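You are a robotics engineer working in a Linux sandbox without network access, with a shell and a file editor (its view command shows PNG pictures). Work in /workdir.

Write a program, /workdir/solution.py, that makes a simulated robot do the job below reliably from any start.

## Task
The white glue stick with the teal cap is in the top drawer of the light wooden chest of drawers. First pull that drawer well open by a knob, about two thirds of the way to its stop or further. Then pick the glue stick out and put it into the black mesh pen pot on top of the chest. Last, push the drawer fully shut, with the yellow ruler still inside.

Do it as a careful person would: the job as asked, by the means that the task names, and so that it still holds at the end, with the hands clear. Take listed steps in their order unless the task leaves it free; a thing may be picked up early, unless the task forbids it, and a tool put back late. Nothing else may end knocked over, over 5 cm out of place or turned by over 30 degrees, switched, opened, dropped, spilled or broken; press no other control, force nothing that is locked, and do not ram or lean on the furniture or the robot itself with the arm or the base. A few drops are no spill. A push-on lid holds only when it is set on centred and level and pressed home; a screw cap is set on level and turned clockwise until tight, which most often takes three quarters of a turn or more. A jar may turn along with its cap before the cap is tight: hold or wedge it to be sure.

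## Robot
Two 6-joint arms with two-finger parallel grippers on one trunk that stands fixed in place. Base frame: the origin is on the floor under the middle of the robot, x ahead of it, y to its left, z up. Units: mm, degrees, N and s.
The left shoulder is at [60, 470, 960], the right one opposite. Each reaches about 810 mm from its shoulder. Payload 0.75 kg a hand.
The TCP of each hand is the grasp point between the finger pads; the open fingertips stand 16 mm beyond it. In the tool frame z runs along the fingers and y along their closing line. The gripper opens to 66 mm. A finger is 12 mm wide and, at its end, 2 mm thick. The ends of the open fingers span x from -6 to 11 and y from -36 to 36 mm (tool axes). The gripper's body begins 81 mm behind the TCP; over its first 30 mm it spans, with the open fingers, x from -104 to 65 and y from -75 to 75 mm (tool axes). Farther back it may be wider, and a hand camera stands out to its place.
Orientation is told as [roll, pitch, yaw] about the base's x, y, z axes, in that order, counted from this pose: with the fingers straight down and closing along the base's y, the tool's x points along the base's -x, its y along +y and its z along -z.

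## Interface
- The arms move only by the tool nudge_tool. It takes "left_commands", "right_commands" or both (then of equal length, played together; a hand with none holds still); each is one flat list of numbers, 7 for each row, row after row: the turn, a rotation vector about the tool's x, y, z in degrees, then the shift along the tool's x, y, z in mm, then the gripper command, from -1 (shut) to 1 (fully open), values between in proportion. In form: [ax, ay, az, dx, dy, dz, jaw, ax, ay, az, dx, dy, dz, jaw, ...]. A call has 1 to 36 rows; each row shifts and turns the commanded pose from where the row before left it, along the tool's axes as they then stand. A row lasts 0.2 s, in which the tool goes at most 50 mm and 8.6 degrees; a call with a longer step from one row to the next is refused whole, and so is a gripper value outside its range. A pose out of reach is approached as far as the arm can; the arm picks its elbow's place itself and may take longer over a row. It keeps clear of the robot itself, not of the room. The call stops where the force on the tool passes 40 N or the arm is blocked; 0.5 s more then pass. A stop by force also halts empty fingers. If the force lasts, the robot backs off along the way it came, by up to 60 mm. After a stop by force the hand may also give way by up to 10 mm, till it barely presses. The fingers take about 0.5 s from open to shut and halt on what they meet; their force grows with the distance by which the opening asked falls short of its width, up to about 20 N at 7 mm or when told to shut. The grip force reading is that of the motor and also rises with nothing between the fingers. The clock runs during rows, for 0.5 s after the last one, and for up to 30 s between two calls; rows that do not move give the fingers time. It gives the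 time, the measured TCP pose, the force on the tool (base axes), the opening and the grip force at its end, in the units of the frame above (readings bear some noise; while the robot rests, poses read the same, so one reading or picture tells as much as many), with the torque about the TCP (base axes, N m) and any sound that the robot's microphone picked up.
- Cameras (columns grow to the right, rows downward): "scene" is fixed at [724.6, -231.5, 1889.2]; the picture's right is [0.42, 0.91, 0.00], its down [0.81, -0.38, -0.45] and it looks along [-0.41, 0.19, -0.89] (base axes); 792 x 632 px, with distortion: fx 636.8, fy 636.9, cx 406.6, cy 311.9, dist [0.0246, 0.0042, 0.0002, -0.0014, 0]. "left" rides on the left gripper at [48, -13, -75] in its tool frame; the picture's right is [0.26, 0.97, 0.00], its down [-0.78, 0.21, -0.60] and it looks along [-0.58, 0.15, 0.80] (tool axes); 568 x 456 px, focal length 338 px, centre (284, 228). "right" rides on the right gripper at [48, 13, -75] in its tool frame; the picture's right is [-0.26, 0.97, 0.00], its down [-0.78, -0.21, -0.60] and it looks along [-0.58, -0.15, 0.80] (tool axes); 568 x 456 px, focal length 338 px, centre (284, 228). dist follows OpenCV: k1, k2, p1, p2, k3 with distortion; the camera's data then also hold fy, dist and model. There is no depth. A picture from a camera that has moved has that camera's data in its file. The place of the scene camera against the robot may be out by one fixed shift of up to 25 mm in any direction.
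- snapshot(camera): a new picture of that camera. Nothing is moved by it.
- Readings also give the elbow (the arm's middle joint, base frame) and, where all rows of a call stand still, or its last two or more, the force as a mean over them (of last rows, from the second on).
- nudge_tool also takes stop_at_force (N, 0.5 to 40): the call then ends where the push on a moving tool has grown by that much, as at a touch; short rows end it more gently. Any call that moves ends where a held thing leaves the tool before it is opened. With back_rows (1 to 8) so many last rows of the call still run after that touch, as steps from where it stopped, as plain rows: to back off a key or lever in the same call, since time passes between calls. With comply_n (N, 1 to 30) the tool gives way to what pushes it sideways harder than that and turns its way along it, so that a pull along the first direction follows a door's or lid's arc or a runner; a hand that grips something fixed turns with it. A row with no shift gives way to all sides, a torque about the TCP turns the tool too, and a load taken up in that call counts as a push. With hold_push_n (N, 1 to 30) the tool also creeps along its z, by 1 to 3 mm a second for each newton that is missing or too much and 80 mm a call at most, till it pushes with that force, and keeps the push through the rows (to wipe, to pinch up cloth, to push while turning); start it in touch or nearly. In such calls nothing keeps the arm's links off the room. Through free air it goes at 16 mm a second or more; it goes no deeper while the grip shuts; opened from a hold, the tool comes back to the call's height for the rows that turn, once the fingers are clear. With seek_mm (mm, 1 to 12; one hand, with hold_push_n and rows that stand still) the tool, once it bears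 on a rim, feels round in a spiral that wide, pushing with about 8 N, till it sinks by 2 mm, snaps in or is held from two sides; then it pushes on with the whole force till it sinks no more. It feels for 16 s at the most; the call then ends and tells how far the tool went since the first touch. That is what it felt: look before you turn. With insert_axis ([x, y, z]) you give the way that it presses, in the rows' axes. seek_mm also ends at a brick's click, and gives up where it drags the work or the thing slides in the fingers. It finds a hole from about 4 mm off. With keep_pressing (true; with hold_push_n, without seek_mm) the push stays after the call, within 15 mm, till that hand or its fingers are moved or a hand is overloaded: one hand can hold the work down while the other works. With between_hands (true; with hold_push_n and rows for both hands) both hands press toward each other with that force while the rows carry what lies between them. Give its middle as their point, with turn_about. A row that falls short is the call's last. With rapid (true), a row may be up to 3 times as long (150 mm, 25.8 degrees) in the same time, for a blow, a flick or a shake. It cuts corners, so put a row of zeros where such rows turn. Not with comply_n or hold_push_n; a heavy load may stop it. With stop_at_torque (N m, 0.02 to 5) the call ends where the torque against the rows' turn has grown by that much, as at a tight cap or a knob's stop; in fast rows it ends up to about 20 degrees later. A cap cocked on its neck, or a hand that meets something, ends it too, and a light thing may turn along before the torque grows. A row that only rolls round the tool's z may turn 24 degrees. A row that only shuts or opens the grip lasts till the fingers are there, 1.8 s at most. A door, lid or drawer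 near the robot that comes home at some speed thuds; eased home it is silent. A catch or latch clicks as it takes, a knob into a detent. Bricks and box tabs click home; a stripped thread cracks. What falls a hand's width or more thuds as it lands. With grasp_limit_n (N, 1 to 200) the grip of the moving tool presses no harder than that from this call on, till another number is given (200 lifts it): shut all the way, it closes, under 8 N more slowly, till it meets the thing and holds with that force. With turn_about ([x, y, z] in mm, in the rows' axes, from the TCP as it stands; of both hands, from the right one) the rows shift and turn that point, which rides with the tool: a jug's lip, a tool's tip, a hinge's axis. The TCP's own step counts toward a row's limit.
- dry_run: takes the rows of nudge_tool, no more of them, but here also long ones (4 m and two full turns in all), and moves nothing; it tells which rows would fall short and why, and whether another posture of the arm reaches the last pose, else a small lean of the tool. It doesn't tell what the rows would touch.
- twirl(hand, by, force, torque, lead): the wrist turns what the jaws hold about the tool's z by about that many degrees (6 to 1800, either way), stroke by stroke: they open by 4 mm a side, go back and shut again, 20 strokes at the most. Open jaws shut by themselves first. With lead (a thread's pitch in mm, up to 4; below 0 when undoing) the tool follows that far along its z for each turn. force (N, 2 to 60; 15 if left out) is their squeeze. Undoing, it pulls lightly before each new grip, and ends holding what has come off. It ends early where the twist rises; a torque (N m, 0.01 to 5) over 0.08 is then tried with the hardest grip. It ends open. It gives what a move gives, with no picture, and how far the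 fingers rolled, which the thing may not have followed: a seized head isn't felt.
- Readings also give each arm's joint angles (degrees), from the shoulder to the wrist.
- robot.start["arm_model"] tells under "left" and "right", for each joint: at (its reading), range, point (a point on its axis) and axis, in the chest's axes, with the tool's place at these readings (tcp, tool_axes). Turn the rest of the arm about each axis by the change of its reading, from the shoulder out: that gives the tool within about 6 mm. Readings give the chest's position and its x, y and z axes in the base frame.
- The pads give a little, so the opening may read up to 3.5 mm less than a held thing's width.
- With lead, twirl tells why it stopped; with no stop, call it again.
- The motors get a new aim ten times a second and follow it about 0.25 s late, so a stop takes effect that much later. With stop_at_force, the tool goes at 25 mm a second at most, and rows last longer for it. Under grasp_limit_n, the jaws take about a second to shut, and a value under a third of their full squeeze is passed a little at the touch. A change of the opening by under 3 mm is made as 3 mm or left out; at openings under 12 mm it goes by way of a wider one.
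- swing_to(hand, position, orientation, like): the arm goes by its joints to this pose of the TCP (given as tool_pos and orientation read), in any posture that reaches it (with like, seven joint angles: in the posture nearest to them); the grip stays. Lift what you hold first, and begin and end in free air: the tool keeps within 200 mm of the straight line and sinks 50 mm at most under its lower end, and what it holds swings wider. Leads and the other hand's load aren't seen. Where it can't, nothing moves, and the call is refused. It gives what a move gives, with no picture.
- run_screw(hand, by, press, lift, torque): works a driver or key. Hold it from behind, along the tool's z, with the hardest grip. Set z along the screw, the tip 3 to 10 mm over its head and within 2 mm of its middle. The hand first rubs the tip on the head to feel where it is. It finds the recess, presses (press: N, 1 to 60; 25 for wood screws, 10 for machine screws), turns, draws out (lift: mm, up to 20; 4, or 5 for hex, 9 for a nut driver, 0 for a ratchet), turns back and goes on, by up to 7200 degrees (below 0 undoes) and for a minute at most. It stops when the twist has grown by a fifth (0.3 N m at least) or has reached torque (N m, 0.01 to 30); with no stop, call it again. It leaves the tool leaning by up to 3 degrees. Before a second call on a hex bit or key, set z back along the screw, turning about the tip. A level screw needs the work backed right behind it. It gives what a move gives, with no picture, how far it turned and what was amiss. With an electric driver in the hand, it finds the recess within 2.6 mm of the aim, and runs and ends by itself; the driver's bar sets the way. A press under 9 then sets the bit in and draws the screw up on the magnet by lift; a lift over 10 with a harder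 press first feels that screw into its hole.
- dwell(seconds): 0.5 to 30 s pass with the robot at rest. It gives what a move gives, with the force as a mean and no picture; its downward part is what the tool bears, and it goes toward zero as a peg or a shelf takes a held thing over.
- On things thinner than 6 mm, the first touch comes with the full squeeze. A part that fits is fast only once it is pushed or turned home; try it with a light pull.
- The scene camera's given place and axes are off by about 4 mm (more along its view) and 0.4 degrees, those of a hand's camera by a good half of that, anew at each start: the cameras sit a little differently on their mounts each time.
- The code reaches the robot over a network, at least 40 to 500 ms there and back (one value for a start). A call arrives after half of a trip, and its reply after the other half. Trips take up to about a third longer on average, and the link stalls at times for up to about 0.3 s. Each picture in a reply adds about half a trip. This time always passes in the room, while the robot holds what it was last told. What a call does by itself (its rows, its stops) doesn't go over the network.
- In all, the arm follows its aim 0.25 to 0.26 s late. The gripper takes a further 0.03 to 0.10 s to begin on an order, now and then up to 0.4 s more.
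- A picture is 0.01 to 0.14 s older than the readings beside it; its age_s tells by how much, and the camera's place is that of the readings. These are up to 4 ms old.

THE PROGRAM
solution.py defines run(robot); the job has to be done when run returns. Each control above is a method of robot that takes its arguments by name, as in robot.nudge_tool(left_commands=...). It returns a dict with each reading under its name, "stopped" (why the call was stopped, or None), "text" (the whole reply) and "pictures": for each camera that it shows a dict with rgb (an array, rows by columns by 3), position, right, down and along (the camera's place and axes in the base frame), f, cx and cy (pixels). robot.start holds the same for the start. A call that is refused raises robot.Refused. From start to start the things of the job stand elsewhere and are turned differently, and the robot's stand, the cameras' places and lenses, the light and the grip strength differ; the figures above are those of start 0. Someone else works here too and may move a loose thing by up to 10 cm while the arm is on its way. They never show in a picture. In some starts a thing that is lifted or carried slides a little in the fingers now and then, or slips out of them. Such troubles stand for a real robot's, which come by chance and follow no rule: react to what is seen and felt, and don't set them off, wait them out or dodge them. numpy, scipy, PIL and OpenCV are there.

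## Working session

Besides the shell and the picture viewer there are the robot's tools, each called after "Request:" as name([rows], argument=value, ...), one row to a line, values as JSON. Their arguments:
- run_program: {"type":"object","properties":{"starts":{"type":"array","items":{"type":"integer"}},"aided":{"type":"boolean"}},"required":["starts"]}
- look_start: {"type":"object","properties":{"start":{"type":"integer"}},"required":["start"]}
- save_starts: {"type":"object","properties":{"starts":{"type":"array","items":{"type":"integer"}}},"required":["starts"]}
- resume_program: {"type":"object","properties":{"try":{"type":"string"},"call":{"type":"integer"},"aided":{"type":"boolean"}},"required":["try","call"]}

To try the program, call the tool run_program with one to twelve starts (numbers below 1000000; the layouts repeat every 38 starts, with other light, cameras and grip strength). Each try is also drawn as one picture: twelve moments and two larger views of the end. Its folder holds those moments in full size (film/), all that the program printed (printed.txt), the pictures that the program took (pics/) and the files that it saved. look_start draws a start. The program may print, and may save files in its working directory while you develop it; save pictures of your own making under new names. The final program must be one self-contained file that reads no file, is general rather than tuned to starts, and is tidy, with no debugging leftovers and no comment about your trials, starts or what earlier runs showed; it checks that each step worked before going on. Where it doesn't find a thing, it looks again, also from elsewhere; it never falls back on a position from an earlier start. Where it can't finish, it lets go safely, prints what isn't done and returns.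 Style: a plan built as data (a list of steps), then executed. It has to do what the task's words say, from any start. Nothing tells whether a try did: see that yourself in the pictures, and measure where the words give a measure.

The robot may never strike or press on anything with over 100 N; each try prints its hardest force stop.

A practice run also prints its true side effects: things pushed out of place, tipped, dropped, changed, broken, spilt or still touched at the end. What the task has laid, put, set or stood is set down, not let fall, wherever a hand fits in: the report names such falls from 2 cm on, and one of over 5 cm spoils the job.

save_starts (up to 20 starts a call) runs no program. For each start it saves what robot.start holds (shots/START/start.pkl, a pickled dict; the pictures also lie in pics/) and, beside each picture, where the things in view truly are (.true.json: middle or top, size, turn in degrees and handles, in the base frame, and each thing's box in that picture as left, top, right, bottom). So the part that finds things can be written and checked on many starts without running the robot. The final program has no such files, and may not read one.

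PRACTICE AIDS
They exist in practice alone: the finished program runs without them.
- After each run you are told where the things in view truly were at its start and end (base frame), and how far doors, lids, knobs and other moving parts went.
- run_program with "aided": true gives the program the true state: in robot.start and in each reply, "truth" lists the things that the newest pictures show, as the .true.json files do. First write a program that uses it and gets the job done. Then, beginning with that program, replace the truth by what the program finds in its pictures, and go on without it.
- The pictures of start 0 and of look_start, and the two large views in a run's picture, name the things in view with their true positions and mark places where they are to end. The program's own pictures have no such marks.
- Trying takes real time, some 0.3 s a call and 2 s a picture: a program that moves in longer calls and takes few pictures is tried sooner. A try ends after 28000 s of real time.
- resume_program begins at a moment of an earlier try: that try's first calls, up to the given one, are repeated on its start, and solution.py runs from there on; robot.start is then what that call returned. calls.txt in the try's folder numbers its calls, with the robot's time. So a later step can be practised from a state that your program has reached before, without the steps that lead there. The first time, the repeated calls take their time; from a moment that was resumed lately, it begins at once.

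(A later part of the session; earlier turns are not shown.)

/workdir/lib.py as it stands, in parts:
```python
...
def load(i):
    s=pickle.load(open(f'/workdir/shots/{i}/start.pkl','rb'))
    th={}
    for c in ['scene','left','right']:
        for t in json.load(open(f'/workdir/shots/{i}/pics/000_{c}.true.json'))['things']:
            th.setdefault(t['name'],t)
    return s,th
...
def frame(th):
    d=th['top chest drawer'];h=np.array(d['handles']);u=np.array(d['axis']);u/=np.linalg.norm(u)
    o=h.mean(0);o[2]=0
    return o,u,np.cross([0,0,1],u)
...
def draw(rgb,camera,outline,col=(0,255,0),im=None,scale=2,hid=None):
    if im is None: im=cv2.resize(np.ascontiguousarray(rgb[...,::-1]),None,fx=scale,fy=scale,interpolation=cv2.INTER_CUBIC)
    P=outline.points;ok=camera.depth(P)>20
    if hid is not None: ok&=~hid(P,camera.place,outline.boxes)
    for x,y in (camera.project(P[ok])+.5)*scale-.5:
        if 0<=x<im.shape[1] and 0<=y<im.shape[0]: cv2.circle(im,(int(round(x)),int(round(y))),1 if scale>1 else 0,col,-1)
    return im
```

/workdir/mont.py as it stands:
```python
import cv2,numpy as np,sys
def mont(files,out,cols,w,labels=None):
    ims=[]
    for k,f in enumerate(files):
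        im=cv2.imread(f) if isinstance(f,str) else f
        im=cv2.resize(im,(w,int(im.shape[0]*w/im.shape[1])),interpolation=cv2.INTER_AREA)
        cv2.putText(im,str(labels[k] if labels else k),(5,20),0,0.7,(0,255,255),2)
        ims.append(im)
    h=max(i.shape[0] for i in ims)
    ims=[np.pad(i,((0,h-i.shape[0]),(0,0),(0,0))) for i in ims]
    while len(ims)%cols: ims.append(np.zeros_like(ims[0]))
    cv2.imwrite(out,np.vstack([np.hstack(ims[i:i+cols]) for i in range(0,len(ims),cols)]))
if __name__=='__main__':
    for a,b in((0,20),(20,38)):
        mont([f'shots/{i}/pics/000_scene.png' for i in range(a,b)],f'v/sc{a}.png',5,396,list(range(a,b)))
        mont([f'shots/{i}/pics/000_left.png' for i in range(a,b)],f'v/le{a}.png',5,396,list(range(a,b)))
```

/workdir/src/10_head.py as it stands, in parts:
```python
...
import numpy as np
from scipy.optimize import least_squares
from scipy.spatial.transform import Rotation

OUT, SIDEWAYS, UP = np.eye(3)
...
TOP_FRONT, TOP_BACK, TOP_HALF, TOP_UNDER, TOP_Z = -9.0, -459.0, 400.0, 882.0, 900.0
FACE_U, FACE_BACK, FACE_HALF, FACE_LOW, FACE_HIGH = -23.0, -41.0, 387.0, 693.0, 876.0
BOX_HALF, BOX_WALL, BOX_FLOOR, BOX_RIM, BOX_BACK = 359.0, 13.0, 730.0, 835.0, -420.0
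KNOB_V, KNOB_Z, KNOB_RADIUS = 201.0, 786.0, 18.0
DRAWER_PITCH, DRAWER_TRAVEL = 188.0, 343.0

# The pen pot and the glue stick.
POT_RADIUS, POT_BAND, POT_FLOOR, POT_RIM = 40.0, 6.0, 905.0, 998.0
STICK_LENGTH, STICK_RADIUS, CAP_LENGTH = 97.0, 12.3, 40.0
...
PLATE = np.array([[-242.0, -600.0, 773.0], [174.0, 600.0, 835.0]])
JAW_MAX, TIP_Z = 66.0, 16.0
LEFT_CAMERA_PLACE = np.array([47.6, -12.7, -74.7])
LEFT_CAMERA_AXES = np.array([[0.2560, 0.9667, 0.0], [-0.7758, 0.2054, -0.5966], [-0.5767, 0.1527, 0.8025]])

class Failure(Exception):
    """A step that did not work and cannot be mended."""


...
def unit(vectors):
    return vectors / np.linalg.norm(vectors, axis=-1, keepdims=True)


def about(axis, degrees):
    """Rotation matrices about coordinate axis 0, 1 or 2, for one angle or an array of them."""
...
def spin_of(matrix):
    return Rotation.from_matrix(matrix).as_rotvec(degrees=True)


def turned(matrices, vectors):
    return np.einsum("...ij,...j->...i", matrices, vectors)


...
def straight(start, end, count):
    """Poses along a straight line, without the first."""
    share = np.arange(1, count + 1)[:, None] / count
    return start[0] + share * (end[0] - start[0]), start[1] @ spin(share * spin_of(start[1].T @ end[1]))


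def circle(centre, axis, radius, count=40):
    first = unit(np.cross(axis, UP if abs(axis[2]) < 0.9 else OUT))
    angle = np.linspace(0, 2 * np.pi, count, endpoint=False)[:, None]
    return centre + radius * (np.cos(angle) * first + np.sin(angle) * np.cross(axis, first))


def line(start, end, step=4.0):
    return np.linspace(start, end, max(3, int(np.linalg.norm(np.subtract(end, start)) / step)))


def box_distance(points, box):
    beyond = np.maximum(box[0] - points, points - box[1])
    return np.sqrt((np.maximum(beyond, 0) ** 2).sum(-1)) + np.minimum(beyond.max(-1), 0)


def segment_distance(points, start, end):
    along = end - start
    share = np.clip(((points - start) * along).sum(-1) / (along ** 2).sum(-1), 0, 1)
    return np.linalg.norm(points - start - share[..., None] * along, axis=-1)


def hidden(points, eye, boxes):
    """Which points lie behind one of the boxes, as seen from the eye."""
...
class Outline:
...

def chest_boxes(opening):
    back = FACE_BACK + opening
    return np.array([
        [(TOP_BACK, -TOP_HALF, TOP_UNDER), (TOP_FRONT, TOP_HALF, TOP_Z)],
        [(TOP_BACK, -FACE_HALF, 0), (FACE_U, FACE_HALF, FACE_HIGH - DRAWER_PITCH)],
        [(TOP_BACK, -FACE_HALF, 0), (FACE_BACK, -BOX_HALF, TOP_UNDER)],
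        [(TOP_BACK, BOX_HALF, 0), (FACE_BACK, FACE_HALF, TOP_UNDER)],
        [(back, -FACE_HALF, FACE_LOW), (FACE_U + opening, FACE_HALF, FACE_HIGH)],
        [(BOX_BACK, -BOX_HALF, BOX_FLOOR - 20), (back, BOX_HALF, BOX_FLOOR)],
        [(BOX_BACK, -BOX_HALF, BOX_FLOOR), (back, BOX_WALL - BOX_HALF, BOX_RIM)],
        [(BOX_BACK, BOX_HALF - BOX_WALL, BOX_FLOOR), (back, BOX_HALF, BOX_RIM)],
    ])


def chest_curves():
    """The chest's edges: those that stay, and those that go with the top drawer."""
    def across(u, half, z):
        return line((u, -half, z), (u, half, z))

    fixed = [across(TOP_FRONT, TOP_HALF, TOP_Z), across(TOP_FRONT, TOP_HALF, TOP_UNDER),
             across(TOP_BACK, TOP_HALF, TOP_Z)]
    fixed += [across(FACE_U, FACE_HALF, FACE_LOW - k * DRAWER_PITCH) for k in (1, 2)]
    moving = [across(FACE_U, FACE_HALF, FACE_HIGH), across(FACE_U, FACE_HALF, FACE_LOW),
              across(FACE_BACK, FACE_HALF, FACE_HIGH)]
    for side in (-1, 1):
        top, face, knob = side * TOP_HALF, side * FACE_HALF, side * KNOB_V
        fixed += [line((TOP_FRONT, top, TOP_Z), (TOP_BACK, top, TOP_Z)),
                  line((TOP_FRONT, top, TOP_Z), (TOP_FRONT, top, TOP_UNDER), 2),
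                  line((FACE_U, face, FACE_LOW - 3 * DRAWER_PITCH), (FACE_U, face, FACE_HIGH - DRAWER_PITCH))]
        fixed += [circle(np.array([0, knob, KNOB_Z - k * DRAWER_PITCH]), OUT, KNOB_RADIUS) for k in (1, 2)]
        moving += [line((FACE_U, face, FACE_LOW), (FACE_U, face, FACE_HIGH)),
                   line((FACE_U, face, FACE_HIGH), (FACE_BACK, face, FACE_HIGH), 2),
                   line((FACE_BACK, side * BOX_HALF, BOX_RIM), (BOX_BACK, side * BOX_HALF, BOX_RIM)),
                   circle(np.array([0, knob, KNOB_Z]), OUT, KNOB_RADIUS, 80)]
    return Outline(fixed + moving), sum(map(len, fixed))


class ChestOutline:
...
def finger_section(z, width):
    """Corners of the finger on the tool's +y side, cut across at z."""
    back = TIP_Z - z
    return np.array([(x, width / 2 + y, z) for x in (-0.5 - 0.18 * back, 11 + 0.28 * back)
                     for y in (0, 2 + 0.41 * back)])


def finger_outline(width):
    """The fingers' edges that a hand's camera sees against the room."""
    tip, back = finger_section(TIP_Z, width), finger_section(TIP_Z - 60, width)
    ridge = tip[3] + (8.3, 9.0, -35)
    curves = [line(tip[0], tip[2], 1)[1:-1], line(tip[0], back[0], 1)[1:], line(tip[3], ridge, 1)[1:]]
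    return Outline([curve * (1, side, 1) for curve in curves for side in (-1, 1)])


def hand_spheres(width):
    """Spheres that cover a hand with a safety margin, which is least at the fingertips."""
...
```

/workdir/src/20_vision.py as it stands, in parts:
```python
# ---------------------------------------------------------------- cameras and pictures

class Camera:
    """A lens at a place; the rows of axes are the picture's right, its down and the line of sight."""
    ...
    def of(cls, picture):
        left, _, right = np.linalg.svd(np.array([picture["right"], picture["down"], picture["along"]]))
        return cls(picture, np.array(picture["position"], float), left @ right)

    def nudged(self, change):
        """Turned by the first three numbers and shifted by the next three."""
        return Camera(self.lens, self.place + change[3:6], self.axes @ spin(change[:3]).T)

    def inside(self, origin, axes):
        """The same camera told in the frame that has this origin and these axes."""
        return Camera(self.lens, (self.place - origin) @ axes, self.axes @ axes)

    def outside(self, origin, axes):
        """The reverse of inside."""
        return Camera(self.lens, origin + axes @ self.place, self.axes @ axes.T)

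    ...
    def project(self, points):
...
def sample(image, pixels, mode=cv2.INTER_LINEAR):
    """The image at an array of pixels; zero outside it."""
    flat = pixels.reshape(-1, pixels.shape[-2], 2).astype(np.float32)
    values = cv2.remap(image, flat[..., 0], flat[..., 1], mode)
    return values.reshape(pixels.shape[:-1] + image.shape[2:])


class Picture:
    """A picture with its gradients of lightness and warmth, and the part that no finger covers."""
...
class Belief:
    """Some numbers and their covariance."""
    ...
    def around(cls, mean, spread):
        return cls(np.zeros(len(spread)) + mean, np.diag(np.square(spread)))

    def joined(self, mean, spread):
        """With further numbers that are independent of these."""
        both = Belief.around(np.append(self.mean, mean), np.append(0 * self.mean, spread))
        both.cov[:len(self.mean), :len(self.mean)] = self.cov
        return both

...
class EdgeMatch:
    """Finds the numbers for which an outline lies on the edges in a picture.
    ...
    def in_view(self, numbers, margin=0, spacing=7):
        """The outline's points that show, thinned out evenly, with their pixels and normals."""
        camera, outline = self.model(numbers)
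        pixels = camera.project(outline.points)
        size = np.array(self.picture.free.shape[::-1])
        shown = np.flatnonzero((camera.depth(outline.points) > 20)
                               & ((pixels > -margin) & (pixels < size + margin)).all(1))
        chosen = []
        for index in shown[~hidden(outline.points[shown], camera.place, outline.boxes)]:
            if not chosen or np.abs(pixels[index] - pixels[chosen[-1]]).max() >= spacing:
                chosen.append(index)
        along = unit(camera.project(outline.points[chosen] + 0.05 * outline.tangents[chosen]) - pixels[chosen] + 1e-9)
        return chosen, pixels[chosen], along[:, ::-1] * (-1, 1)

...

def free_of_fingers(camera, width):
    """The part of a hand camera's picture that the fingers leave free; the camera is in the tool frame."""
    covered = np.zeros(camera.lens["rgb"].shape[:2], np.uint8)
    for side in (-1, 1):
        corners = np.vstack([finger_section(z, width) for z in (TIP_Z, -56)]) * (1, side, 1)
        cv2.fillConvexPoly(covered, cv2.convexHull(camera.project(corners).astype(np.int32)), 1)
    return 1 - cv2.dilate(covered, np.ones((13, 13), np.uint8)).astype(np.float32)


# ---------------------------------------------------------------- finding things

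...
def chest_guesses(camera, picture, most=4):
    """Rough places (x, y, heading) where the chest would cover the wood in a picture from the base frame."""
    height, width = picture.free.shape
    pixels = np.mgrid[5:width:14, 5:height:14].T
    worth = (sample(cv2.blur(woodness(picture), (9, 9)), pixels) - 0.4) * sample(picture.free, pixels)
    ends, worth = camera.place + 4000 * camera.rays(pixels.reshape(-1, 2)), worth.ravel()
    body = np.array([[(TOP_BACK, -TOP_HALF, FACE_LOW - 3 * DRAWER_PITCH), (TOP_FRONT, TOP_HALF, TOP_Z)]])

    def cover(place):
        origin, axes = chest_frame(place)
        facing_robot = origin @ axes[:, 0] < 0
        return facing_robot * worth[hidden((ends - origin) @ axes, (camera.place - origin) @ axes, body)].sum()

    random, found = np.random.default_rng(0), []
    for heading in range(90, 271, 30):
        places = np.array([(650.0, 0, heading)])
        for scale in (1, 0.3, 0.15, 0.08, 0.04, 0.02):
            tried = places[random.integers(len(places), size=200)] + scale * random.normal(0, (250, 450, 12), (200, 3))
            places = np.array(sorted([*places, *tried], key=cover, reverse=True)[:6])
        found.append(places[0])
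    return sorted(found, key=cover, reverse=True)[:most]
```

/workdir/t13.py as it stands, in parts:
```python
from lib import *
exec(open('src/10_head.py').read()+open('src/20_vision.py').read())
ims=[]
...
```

View /workdir/v/a.png

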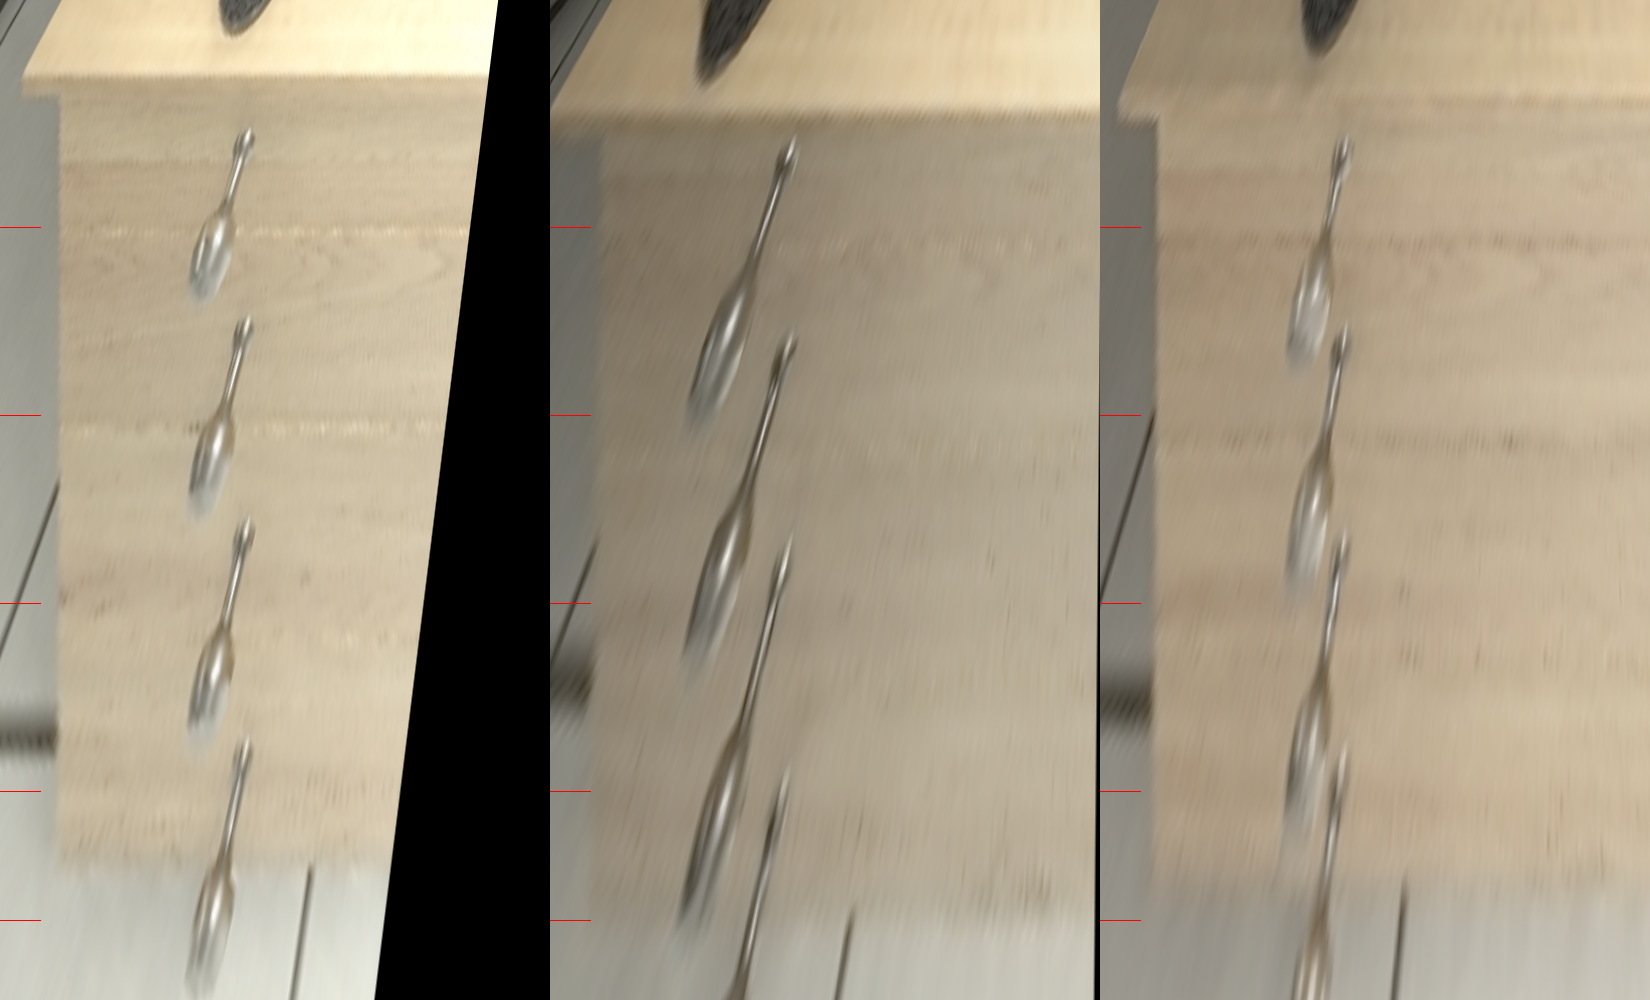

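```bash
cd /workdir; cat > src/30_arm.py <<'EOF'
# ---------------------------------------------------------------- the arms

class Linkage:
    """The geometry of one arm in the base frame. A pose is a place and the tool's axes."""

    UPPER, FORE, HAND, BEND = 305.9, 300.0, 199.7, 11.31
    LOW, HIGH = np.array([-168, -98, 24, -168, 12, -168]), np.array([168, 66, 165, 168, 120, 168])

    def __init__(self, side):
        mirror = -1 if side == "left" else 1
        self.signs = np.array([mirror, 1, 1, mirror, 1, mirror])
        self.shoulder = np.array([60.0, -470.0 * mirror, 960.0])

    def chain(self, joints):
        """Elbow, wrist and tool axes."""
        q = np.moveaxis(joints * self.signs, -1, 0)
        waist = about(2, q[0])
        elbow = self.shoulder + self.UPPER * (waist @ about(1, q[1] + self.BEND))[..., 2]
        forearm = waist @ about(1, q[1] + q[2])
        return elbow, elbow + self.FORE * forearm[..., 2], forearm @ about(2, q[3]) @ about(1, q[4]) @ about(2, q[5])

    def pose(self, joints):
        _, wrist, axes = self.chain(joints)
        return wrist + self.HAND * axes[..., 2], axes

    def solve(self, place, axes):
        """The joints for a pose; one that is too far off gives a straight elbow, which has no slack."""
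        def angle(a, b, opposite):
            return np.degrees(np.arccos(np.clip((a * a + b * b - opposite ** 2) / (2 * a * b), -1, 1)))

        def bearing(y, x):
            return np.degrees(np.arctan2(y, x))

        x, y, z = np.moveaxis(place - self.HAND * axes[..., 2] - self.shoulder, -1, 0)
        reach, waist = np.sqrt(x * x + y * y + z * z), bearing(y, x)
        lift = bearing(np.hypot(x, y), z) - angle(reach, self.UPPER, self.FORE) - self.BEND
        elbow = 180 - angle(self.UPPER, self.FORE, reach) + self.BEND
        wrist = np.swapaxes(about(2, waist) @ about(1, lift + elbow), -1, -2) @ axes
        return self.signs * np.stack([waist, lift, elbow, bearing(wrist[..., 1, 2], wrist[..., 0, 2]),
                                      np.degrees(np.arccos(np.clip(wrist[..., 2, 2], -1, 1))),
                                      bearing(wrist[..., 2, 1], -wrist[..., 2, 0])], -1)

    def slack(self, joints):
        """Degrees that are left to the nearest end of a joint's useful range."""
        return np.minimum(joints - self.LOW, self.HIGH - joints).min(-1)

    def between(self, start, end, pace):
        """Joints from start to end, without the first, with the tool going at most pace mm a step."""
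        place, axes = self.pose(np.linspace(start, end, 11))
        shift = np.linalg.norm(np.diff(place, axis=0), axis=1).max()
        turn = max(np.linalg.norm(spin_of(np.swapaxes(axes[:-1], 1, 2) @ axes[1:]), axis=1).max(),
                   np.abs(end - start).max() / 10)
        return np.linspace(start, end, 2 + int(10 * max(shift, 5 * turn) / pace))[1:]


class Room:
    """What is known about the chest and the things; gap tells how far points are from all that."""

    # Over the back of the top stand other things, tall ones farthest back.
    KEEP_OUT = np.array([[(TOP_BACK, -TOP_HALF - 20, TOP_Z), (-170, TOP_HALF, 1330)],
                         [(TOP_BACK, -TOP_HALF, TOP_Z), (-100, TOP_HALF, 965)]])
    ROBOT = np.array([PLATE, [(-60, 370, 835), (140, 570, 1000)], [(-60, -570, 835), (140, -370, 1000)],
                      [(-260, -600, 835), (-120, 600, 2000)]])

    def __init__(self):
        self.origin, self.axes = np.zeros(3), np.eye(3)
        self.opening, self.opening_spread = 0.0, 1.0
        self.pot, self.stick = None, None

    def from_base(self, points):
        return (points - self.origin) @ self.axes

    def to_base(self, points):
        return self.origin + points @ self.axes.T

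    def gap(self, points, opening, ignore):
        boxes = [*chest_boxes(opening), *self.KEEP_OUT]
        for centre in knob_centres(opening)[2 if "knob" in ignore else 0:4]:
            boxes.append(centre + [(FACE_U, -KNOB_RADIUS, -KNOB_RADIUS), (8, KNOB_RADIUS, KNOB_RADIUS)])
        in_base = self.to_base(points)
        gaps = [box_distance(points, box) for box in boxes] + [box_distance(in_base, box) for box in self.ROBOT]
        if self.pot is not None:
            from_wall = np.linalg.norm(points[..., :2] - self.pot, axis=-1) - POT_RADIUS + 1
            gaps.append(np.hypot(from_wall, np.maximum(points[..., 2] - POT_RIM, 0)) - 1)
        if self.stick is not None and "stick" not in ignore:
            gaps.append(segment_distance(points, self.stick.top, self.stick.foot) - STICK_RADIUS)
        return np.min(gaps, 0)


class Arm:
    """One arm. Joints are as read; poses are where the hand truly is, in the chest's frame.

    The belief holds the errors of the six joints and of the chest's place.
    """

    SPREAD = [1.2, 0.8, 0.8, 3.0, 2.0, 3.0, 8.0, 8.0, 4.0]
    HOME = np.array([0.0, -19.3, 90.8, 0, 108.9, 0])

    def __init__(self, robot, side, room):
        self.robot, self.side, self.room, self.linkage = robot, side, room, Linkage(side)
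        self.belief, self.checked, self.other = Belief.around(0, self.SPREAD), False, None
        self.jaw, self.load = 1.0, np.zeros((0, 3))
        self.read(robot.start)
        self.aim = self.joints_at_look = self.joints
        self.told_mount = Camera.of(robot.start["pictures"][side]).inside(*self.linkage.pose(self.joints))
        self.mount_change, self.mount_score = np.zeros(6), 0

    # Where the arm is.

    def read(self, reply):
        roll, pitch, yaw = reply[f"{self.side}_orientation"]
        axes = about(2, yaw) @ about(1, pitch) @ about(0, roll) @ np.diag([-1, 1, -1])
        self.joints = self.linkage.solve(np.array(reply[f"{self.side}_tool_pos"]), axes)
        self.width = reply[f"{self.side}_grip_width"]

    def pose(self, joints=None, errors=None):
        joints = self.joints if joints is None else joints
        errors = self.belief.mean if errors is None else errors
        place, axes = self.linkage.pose(joints + errors[:6])
        return self.room.from_base(place) + errors[6:9], self.room.axes.T @ axes

    def solve(self, place, axes):
        errors = self.belief.mean
        return self.linkage.solve(self.room.to_base(place - errors[6:]), self.room.axes @ axes) - errors[:6]

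    def spheres(self, joints, width):
        """Centres and radii of spheres that cover the hand, its load and the arm."""
        place, axes = self.pose(joints)
        elbow, wrist, _ = self.linkage.chain(joints + self.belief.mean[:6])
        links = [wrist + share * (elbow - wrist) for share in (0.2, 0.4, 0.6, 0.8, 1)]
        links += [elbow + share * (self.linkage.shoulder - elbow) for share in (0.2, 0.4)]
        local, radii = hand_spheres(width)
        local = np.vstack([local, self.load])
        centres = np.concatenate([place[..., None, :] + local @ np.swapaxes(axes, -1, -2),
                                  self.room.from_base(np.stack(links, -2)) + self.belief.mean[6:]], -2)
        return centres, np.concatenate([radii, [STICK_RADIUS] * len(self.load), [45.0] * len(links)])

    def clearance(self, joints, width=None, opening=None, ignore=()):
        """For each posture: the least gap to the room, the other arm and its own forearm."""
        centres, radii = self.spheres(joints, self.width if width is None else width)
        gaps = self.room.gap(centres, self.room.opening if opening is None else opening, ignore) - radii
        others, other_radii = self.other.spheres(self.other.joints, JAW_MAX)
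        for centre in (*others[-7:], others[0], *others[other_radii >= 30][:7:2]):
            gaps = np.minimum(gaps, np.linalg.norm(centres - centre, axis=-1) - radii - 100)
        body = (radii > 10) & (radii < 25)
        forearm = segment_distance(centres[..., body, :], centres[..., -7:-6, :], centres[..., -3:-2, :])
        return np.minimum(gaps.min(-1), 3 * (forearm - radii[body] - 25).min(-1))

    def margin(self):
        """The gap to keep in free moves."""
        return 14 if self.checked else 40

    # Seeing.

    def mount(self):
        return self.told_mount.nudged(self.mount_change)

    def calibrate_mount(self, raw):
        """The open fingers in a picture tell how the camera truly sits on the hand."""
        fingers = finger_outline(self.width)
        match = EdgeMatch(Picture(raw["rgb"]), lambda change: (self.told_mount.nudged(change), fingers),
                          Belief.around(0, [0.2] * 3 + [2.0] * 3), 900)
        if match.score > self.mount_score:
            self.mount_change, self.mount_score = match.belief.mean, match.score

    def match(self, raw, belief):
        """Matches the chest to one of this hand's pictures; gives the match and the View."""
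        told, mount = Camera.of(raw), self.mount()
        axes = told.axes.T @ self.told_mount.axes
        joints = self.linkage.solve(told.place - axes @ self.told_mount.place, axes)
        picture = Picture(raw["rgb"], free_of_fingers(mount, self.width, self.load))

        def model(numbers):
            return mount.outside(*self.pose(joints, numbers)), ChestOutline(numbers[9])

        match = EdgeMatch(picture, model, belief.joined([self.room.opening], [self.room.opening_spread]))
        return match, View(model(match.belief.mean)[0], picture)

    def look(self):
        """Takes a picture and corrects the belief and the drawer's opening by it."""
        raw = self.robot.snapshot(camera=self.side)["pictures"][self.side]
        if self.width > JAW_MAX - 2:
            self.calibrate_mount(raw)
        fresh = Belief.around(0, self.SPREAD)
        fade = 0.01 + min(0.12, np.abs(self.joints - self.joints_at_look).max() / 500)
        self.belief.cov += fade * (fresh.cov - self.belief.cov)
        match, view = self.match(raw, self.belief)
        second, second_view = self.match(raw, fresh)
        if second.score > 1.1 * match.score + 5:
            match, view = second, second_view
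        self.joints_at_look, view.sure = self.joints, match.score > GOOD_MATCH
        if view.sure:
            self.belief, self.checked = match.belief.first(9), True
            self.room.opening = float(np.clip(match.belief.mean[9], 0, DRAWER_TRAVEL))
            self.room.opening_spread = max(np.sqrt(match.belief.cov[9, 9]), 1.0)
        return view

    # Moving.

    def send(self, path, **options):
        """Commands these joints, a row each. Tells whether the rows ran to their end."""
        for first in range(0, len(path), 36):
            places, axes = self.linkage.pose(np.vstack([self.aim, path[first:first + 36]]))
            back = np.swapaxes(axes[:-1], 1, 2)
            rows = np.column_stack([spin_of(back @ axes[1:]), turned(back, np.diff(places, axis=0)),
                                    np.full(len(back), self.jaw)])
            reply = self.robot.nudge_tool(**{f"{self.side}_commands": rows.ravel().tolist()}, **options)
            self.read(reply)
            if reply["stopped"]:
                self.aim = self.joints
                return False
            self.aim = path[first:first + 36][-1]
        return True

    def grip(self, width, **options):
        self.jaw = 2 * width / JAW_MAX - 1
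        self.send(np.tile(self.aim, (4, 1)), **options)

    def relax(self):
        """Takes the command back to where the arm is, so that it presses on nothing."""
        self.send(self.linkage.between(self.aim, self.joints, 10))

    def slide(self, place, axes, pace=12, within=None):
        """Goes straight to a pose; with within, it goes on till the joints' friction is made up for."""
        start = self.pose()
        count = 1 + int(max(np.linalg.norm(place - start[0]), 5 * np.linalg.norm(spin_of(start[1].T @ axes))) / pace)
        path = self.solve(*straight(start, (place, axes), count))
        if self.linkage.slack(path).min() < -5 or np.abs(np.diff([self.joints, *path], axis=0)).max() > 25:
            raise Failure("a straight move is out of reach")
        if not self.send(path + self.aim - self.joints):
            raise Failure("the hand met something")
        for _ in range(4 if within else 0):
            if np.linalg.norm(self.pose()[0] - place) > within:
                self.send(self.linkage.between(self.aim, self.aim + np.clip(path[-1] - self.joints, -2, 2), 5))

    def route(self, goal):
        """Stations on a way to these joints that keeps clear of everything, or None."""
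        need = min(self.margin(), self.clearance(np.array([self.joints, goal])).min() - 1)
        random = np.random.default_rng(0)
        vias = random.dirichlet([0.6] * 3, 150) @ [self.joints, goal, self.HOME]
        vias += random.normal((0, -8, 0, 0, 0, 0), (10, 12, 12, 10, 10, 10), vias.shape)
        vias = vias[(self.linkage.slack(vias) > 0) & (self.clearance(vias) > self.margin())][:60]
        stations = np.vstack([self.joints, goal, vias])
        lengths = np.linalg.norm((stations[:, None] - stations) * (1, 1, 1, 0.4, 0.4, 0.2), axis=-1) + 10
        cleared = set()
        for _ in range(300):
            before, way = dijkstra(lengths, indices=1, return_predecessors=True)[1], [0]
            while before[way[-1]] >= 0:
                way.append(before[way[-1]])
            for leg in sorted(set(zip(way, way[1:])) - cleared):
                if self.clearance(self.linkage.between(*stations[list(leg)], 12)).min() < need:
                    lengths[leg], lengths[leg[::-1]] = 0, 0
                    break
                cleared.add(leg)
            else:
                return stations[way[1:]] if way[-1] == 1 else None
        return None

    def travel(self, goal, pace=28):
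        """Goes to these joints through free air."""
        stations = self.route(goal)
        if stations is None:
            raise Failure("there is no free way for the arm")
        for station in stations:
            if not self.send(self.linkage.between(self.aim, station, pace)):
                raise Failure("the arm met something")
        if np.linalg.norm(self.pose()[0] - self.pose(goal)[0]) > 25:
            self.aim = self.joints
            raise Failure("the arm did not get to its goal")
EOF
python3 - <<'EOF'
h=open('src/10_head.py').read()
h=h.replace('from scipy.optimize import least_squares\n','from scipy.optimize import least_squares\nfrom scipy.sparse.csgraph import dijkstra\n')
h=h.replace('''KNOB_V, KNOB_Z, KNOB_RADIUS = 201.0, 786.0, 18.0
DRAWER_PITCH, DRAWER_TRAVEL = 188.0, 343.0
''','''KNOB_V, KNOB_RADIUS, DRAWER_TRAVEL = 201.0, 18.0, 343.0
KNOB_HEIGHTS, SEAM_HEIGHTS = (786.0, 595.0, 390.0, 172.0), (690.0, 495.0, 285.0, 60.0)
''')
h=h[:h.index('LEFT_CAMERA_PLACE')]+'''
# A picture shows the chest where about so many points of its outline lie on edges.
GOOD_MATCH = 20
'''+h[h.index('\n\nclass Failure'):]
h=h.replace('''def chest_boxes(opening):''','''def knob_centres(opening):
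    """The middles of the knobs' heads, from the top left one on."""
    return np.array([(opening * (z == KNOB_HEIGHTS[0]), v, z) for z in KNOB_HEIGHTS for v in (-KNOB_V, KNOB_V)])


def chest_boxes(opening):''')
h=h.replace('(FACE_U, FACE_HALF, FACE_HIGH - DRAWER_PITCH)],','(FACE_U, FACE_HALF, SEAM_HEIGHTS[0])],')
h=h.replace('[across(FACE_U, FACE_HALF, FACE_LOW - k * DRAWER_PITCH) for k in (1, 2)]','[across(FACE_U, FACE_HALF, z) for z in SEAM_HEIGHTS[:0:-1]]')
h=h.replace('line((FACE_U, face, FACE_LOW - 3 * DRAWER_PITCH), (FACE_U, face, FACE_HIGH - DRAWER_PITCH))]','line((FACE_U, face, SEAM_HEIGHTS[-1]), (FACE_U, face, SEAM_HEIGHTS[0]))]')
h=h.replace('circle(np.array([0, knob, KNOB_Z - k * DRAWER_PITCH]), OUT, KNOB_RADIUS) for k in (1, 2)]','circle(np.array([0, knob, z]), OUT, KNOB_RADIUS) for z in KNOB_HEIGHTS[1:]]')
h=h.replace('knob, KNOB_Z]','knob, KNOB_HEIGHTS[0]]')
open('src/10_head.py','w').write(h)
v=open('src/20_vision.py').read()
v=v.replace('FACE_LOW - 3 * DRAWER_PITCH','SEAM_HEIGHTS[-1]')
old=v[v.index('        chosen = []\n'):v.index('        along = unit(camera.project')]
new='''        shown = shown[~hidden(outline.points[shown], camera.place, outline.boxes)]
        chosen = shown[np.unique(pixels[shown] // spacing @ (1, 1000), return_index=True)[1]]
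'''
v=v.replace(old,new)
old=v[v.index('def free_of_fingers'):v.index('# ---------------------------------------------------------------- finding things')]
new='''class View:
    """A picture with its camera in the chest's frame; sure tells whether the chest confirmed that camera."""

    def __init__(self, camera, picture, sure=True):
        self.camera, self.picture, self.sure = camera, picture, sure


def free_of_fingers(camera, width, load):
    """The part of a hand camera's picture that fingers and load leave free; all is in the tool frame."""
    covered = np.zeros(camera.lens["rgb"].shape[:2], np.uint8)
    finger = np.vstack([finger_section(z, width) for z in (TIP_Z, -56)])
    bodies = [finger, finger * (1, -1, 1)]
    if len(load):
        bodies.append(np.vstack([circle(end, unit(load[-1] - load[0]), STICK_RADIUS + 3) for end in load[[0, -1]]]))
    for corners in bodies:
        cv2.fillConvexPoly(covered, cv2.convexHull(camera.project(corners).astype(np.int32)), 1)
    return 1 - cv2.dilate(covered, np.ones((13, 13), np.uint8)).astype(np.float32)


'''
v=v.replace(old,new)
open('src/20_vision.py','w').write(v)
EOF
cat > dv.py <<'EOF'
import sys,time,glob,pickle
from lib import *
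from mont import mont
exec(''.join(open(f).read()+'\n\n' for f in sorted(glob.glob('/workdir/src/[1-8]*.py'))))
np.set_printoptions(suppress=True,linewidth=220,precision=1)
class Fake:
    def __init__(s,start): s.start=start
def setup(start,th):
    o,u,v=frame(th);room=Room();room.origin=o;room.axes=np.column_stack([u,v,[0,0,1]])
    arms=[Arm(Fake(start),s,room) for s in('left','right')];arms[0].other=arms[1];arms[1].other=arms[0]
    return room,arms
EOF
cat > t14.py <<'EOF'
from dv import *
ims=[];out=[]
for i in range(38):
    s,th=load(i);room,arms=setup(s,th);a=arms[i==28];raw=s['pictures'][a.side];t0=time.time()
    a.calibrate_mount(raw);t1=time.time()
    m,view=a.match(raw,Belief.around(0,a.SPREAD[:6]+[1,1,1]))
    print(i,round(a.mount_score),a.mount_change,round(m.score),m.belief.mean,round(t1-t0,1),round(time.time()-t1,1))
    out.append((view.camera,m.score))
    if i in(0,5,17,22):
        V,Z=np.meshgrid(np.arange(-450,0.),np.arange(920,-80,-1.))
        im=sample((255*(raw['rgb'][...,::-1]/255)**.6).astype(np.uint8),view.camera.project(np.stack([V*0-23,V,Z],-1)))
        for z in SEAM_HEIGHTS+KNOB_HEIGHTS: cv2.line(im,(0,920-int(z)),(40,920-int(z)),(0,0,255),1)
        ims.append(im)
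cv2.imwrite('v/a.png',np.hstack(ims))
EOF
python3 t14.py
```

```text
0 43 [ 0.   0.   0.1  2.9 -1.2  0.7] 107 [ 1.   0.2 -0.2 -2.4  0.4 -0.6  0.1  0.2  0.2  0.2] 0.2 0.4
1 56 [ 0.1  0.  -0.  -0.9  0.1  1.2] 94 [-1.3  0.1 -0.1  1.5  1.5  1.4 -0.1  0.1  0.2  0. ] 0.2 0.4
2 53 [0.  0.  0.  0.3 2.6 0.9] 92 [-0.4 -0.3 -0.2  2.3 -0.2  4.   0.  -0.   0.   0.2] 0.2 0.4
3 54 [ 0.   0.1 -0.1  0.3  2.7  2.9] 58 [-0.3 -0.2 -0.3  2.2  0.7 -1.1 -0.1 -0.1  0.1  0. ] 0.2 0.3
4 59 [ 0.1  0.1 -0.1 -1.1  3.2  5.6] 169 [ 0.  -0.6 -0.4  3.1 -1.1  1.   0.  -0.1  0.1 -0.1] 0.2 0.4
5 59 [0.  0.1 0.1 1.5 1.9 3.6] 124 [-1.5 -0.3 -0.3  4.7  0.5 -0.3 -0.2  0.   0.2 -0.1] 0.2 0.3
6 49 [ 0.   0.1 -0.   1.7  0.   2.3] 122 [ 0.8 -0.1 -0.1 -1.5 -0.6  2.2  0.1  0.   0.  -0.1] 0.2 0.3
7 54 [ 0.1  0.  -0.   2.   0.3 -0.2] 105 [ 1.2  0.3 -0.  -4.   1.1  0.2  0.1  0.1  0.1 -0. ] 0.2 0.3
8 61 [ 0.   0.1 -0.   1.4  2.3  2.3] 117 [-0.5 -0.2 -0.2  1.   0.3  1.6 -0.   0.   0.1 -0. ] 0.2 0.3
9 50 [ 0.   0.1 -0.1 -0.1  2.7  4.3] 129 [-1.4 -0.  -0.  -0.1  2.3 -2.6 -0.2  0.1  0.2 -0.1] 0.2 0.3
10 54 [ 0.   0.1  0.   1.3 -0.5  1.8] 123 [-0.4 -0.2 -0.1  2.2 -0.4  0.5 -0.  -0.  -0.   0. ] 0.2 0.3
11 57 [0.1 0.  0.  4.2 0.5 0.5] 49 [-0.5 -0.9 -0.6 -0.5 -0.4  1.4  0.1 -0.1  0.1  0. ] 0.2 0.3
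12 52 [ 0.1  0.1 -0.   2.2  0.7  2.2] 115 [ 1.1 -0.3 -0.2 -1.8 -0.1 -3.3  0.1 -0.   0.1  0.3] 0.2 0.4
13 51 [ 0.   0.1 -0.1  5.2  3.   3.4] 141 [-0.2 -0.4 -0.3  1.6  0.2 -2.2 -0.1 -0.   0.1 -0.1] 0.2 0.3
14 59 [-0.   0.1  0.   0.2  4.1  4.8] 86 [ 1.7 -0.1 -0.2 -3.2 -0.2  3.1  0.3  0.1  0.1 -0.1] 0.2 0.4
15 55 [0.  0.  0.1 0.4 1.3 3.3] 108 [-2.1 -0.  -0.   3.2  1.8 -1.9 -0.3  0.   0.1  0.1] 0.2 0.3
16 51 [ 0.   0.   0.1  3.3 -0.6  1.5] 74 [ 0.4 -0.8 -0.4  3.1 -1.7  2.1  0.1 -0.1 -0.   0.2] 0.2 0.4
17 59 [0.  0.  0.1 1.6 1.3 1.1] 115 [-0.5 -0.4 -0.3  1.2  0.4 -2.  -0.1  0.1  0.2 -0. ] 0.2 0.3
18 50 [-0.   0.   0.   0.9  0.9  3.1] 102 [-0.1  0.3 -0.1 -0.8  0.6 -0.8 -0.   0.1  0.1  0.1] 0.2 0.3
19 50 [0.  0.1 0.  1.9 1.6 1.7] 108 [ 2.   0.2 -0.1 -4.  -0.7 -0.5  0.2  0.1  0.   0. ] 0.2 0.3
20 62 [ 0.   0.1 -0.  -1.5  2.4  3.9] 121 [-0.1  0.2 -0.1 -0.7  1.3 -1.1 -0.   0.1  0.2  0.1] 0.2 0.3
21 56 [0.  0.1 0.  2.3 1.3 1.7] 107 [ 0.8 -0.  -0.2 -0.4 -0.6 -2.2  0.1  0.1  0.1 -0. ] 0.2 0.3
22 50 [0.  0.  0.  3.2 3.3 1.8] 95 [-1.2 -0.3 -0.3  1.9  1.   0.8 -0.1  0.1  0.2  0. ] 0.2 0.3
23 51 [ 0.   0.1  0.   1.7 -0.6  2.6] 102 [ 0.1 -0.1 -0.1  1.5 -1.   1.4  0.  -0.  -0.   0.3] 0.2 0.3
24 47 [ 0.   0.   0.1  3.9 -1.6  0.5] 125 [-0.9 -0.1 -0.1  3.2 -0.2  1.6 -0.1  0.   0.  -0.2] 0.2 0.3
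25 57 [-0.   0.  -0.  -1.9  2.5  3.3] 92 [-1.5  0.1 -0.1  0.9  2.4 -1.9 -0.2  0.1  0.2 -0. ] 0.2 0.3
26 45 [-0.   0.1  0.1 -2.5  1.5  5.6] 136 [ 1.3 -0.  -0.1 -1.2 -0.9 -2.9  0.1  0.   0.   0.1] 0.2 0.3
27 53 [ 0.   0.1  0.   3.8 -0.1  2.3] 110 [ 1.6 -0.1 -0.2 -1.6 -1.1  0.8  0.2  0.   0.   0.1] 0.2 0.3
28 56 [-0.   0.1  0.  -0.5 -1.8  3.7] 136 [ 0.7 -0.7 -0.3 -3.6 -0.8 -2.8  0.1 -0.   0.  -0.2] 0.2 0.4
29 54 [ 0.   0.1 -0.1  3.8  3.6  0.9] 108 [ 1.3  0.1 -0.2 -3.7 -0.   2.7  0.2  0.1  0.1 -0.1] 0.2 0.3
30 47 [ 0.   0.1 -0.   1.9  1.1  4.4] 117 [ 1.3  0.5  0.1 -3.5  0.6 -2.8  0.1  0.1  0.1 -0.1] 0.2 0.3
31 48 [-0.   0.1  0.1  0.8  1.3  4.9] 142 [ 0.7 -0.5 -0.4  1.  -1.9  1.9  0.1 -0.1  0.  -0.1] 0.2 0.3
32 53 [0.  0.1 0.  3.8 0.2 2.1] 122 [ 0.4  0.1 -0.1 -1.6  0.3 -3.7 -0.   0.1  0.1 -0.1] 0.2 0.3
33 56 [-0.   0.1 -0.   1.3  3.7  4.1] 119 [-0.9 -0.1 -0.1  1.9  1.   2.2 -0.1  0.1  0.1 -0. ] 0.2 0.3
34 54 [0.  0.1 0.  1.9 0.8 3.6] 133 [ 1.9  0.3  0.  -5.1 -0.2 -3.1  0.2  0.1  0.1 -0. ] 0.2 0.4
35 54 [ 0.   0.1 -0.   0.4  2.3  2.5] 119 [ 2.3 -0.3 -0.  -3.2 -1.2  2.2  0.3 -0.  -0.1  0.2] 0.2 0.3
36 59 [ 0.1  0.  -0.   0.7  0.7  1.3] 112 [-0.1 -0.6 -0.3  2.3 -0.5  0.  -0.  -0.   0.1  0. ] 0.2 0.3
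37 53 [-0.   0.1  0.   2.5  1.2  2.1] 114 [ 1.4 -0.2 -0.2 -1.8 -0.9  1.8  0.2 -0.   0.  -0. ] 0.2 0.3
```

View /workdir/v/a.png

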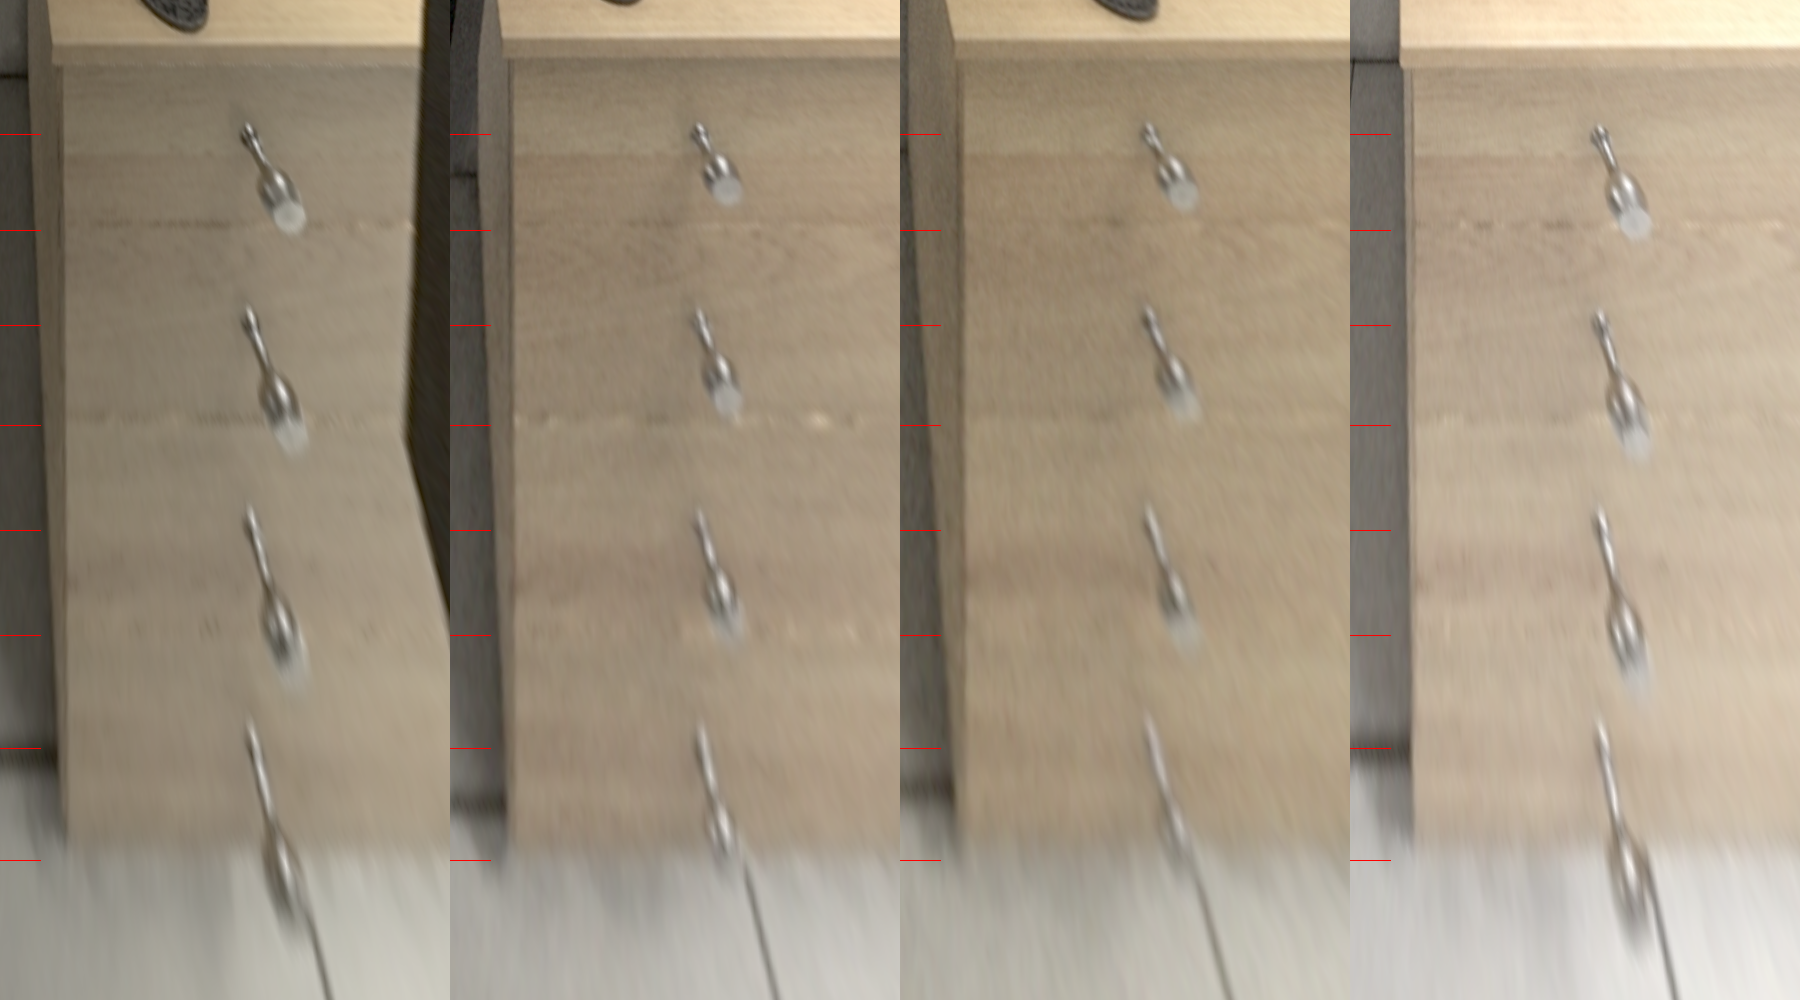

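```bash
cd /workdir; sed -i 's/^KNOB_HEIGHTS, SEAM_HEIGHTS = .*/KNOB_HEIGHTS, SEAM_HEIGHTS = (786.0, 597.0, 395.0, 181.0), (694.0, 500.0, 290.0, 72.0)/' src/10_head.py
cat > t15.py <<'EOF'
from dv import *
ims=[];ch={'left':[],'right':[]}
for i in range(38):
    s,th=load(i);room,arms=setup(s,th)
    for a in arms:
        raw=s['pictures'][a.side];a.calibrate_mount(raw);ch[a.side].append([*a.mount_change[3:],a.mount_score])
        if i in(8,17):
            im=draw((255*(raw['rgb']/255)**.5).astype(np.uint8),a.mount(),finger_outline(66),scale=2)
            ims.append(im[150:800])
for k in ch: print(k,np.mean(ch[k],0),np.std(ch[k],0));print(np.corrcoef(np.array(ch[k]).T).round(1))
mont(ims,'v/a.png',2,950)
EOF
python3 t15.py
```

```text
left [ 1.4  1.3  2.6 53.2] [1.8 1.4 1.5 4.5]
[[ 1.  -0.2 -0.5 -0.2]
 [-0.2  1.   0.4  0.5]
 [-0.5  0.4  1.  -0. ]
 [-0.2  0.5 -0.   1. ]]
right [ 1.1 -0.8  2.3 50.6] [1.6 1.5 1.7 5. ]
[[ 1.   0.5 -0.4 -0.1]
 [ 0.5  1.  -0.5 -0.3]
 [-0.4 -0.5  1.  -0.2]
 [-0.1 -0.3 -0.2  1. ]]
```

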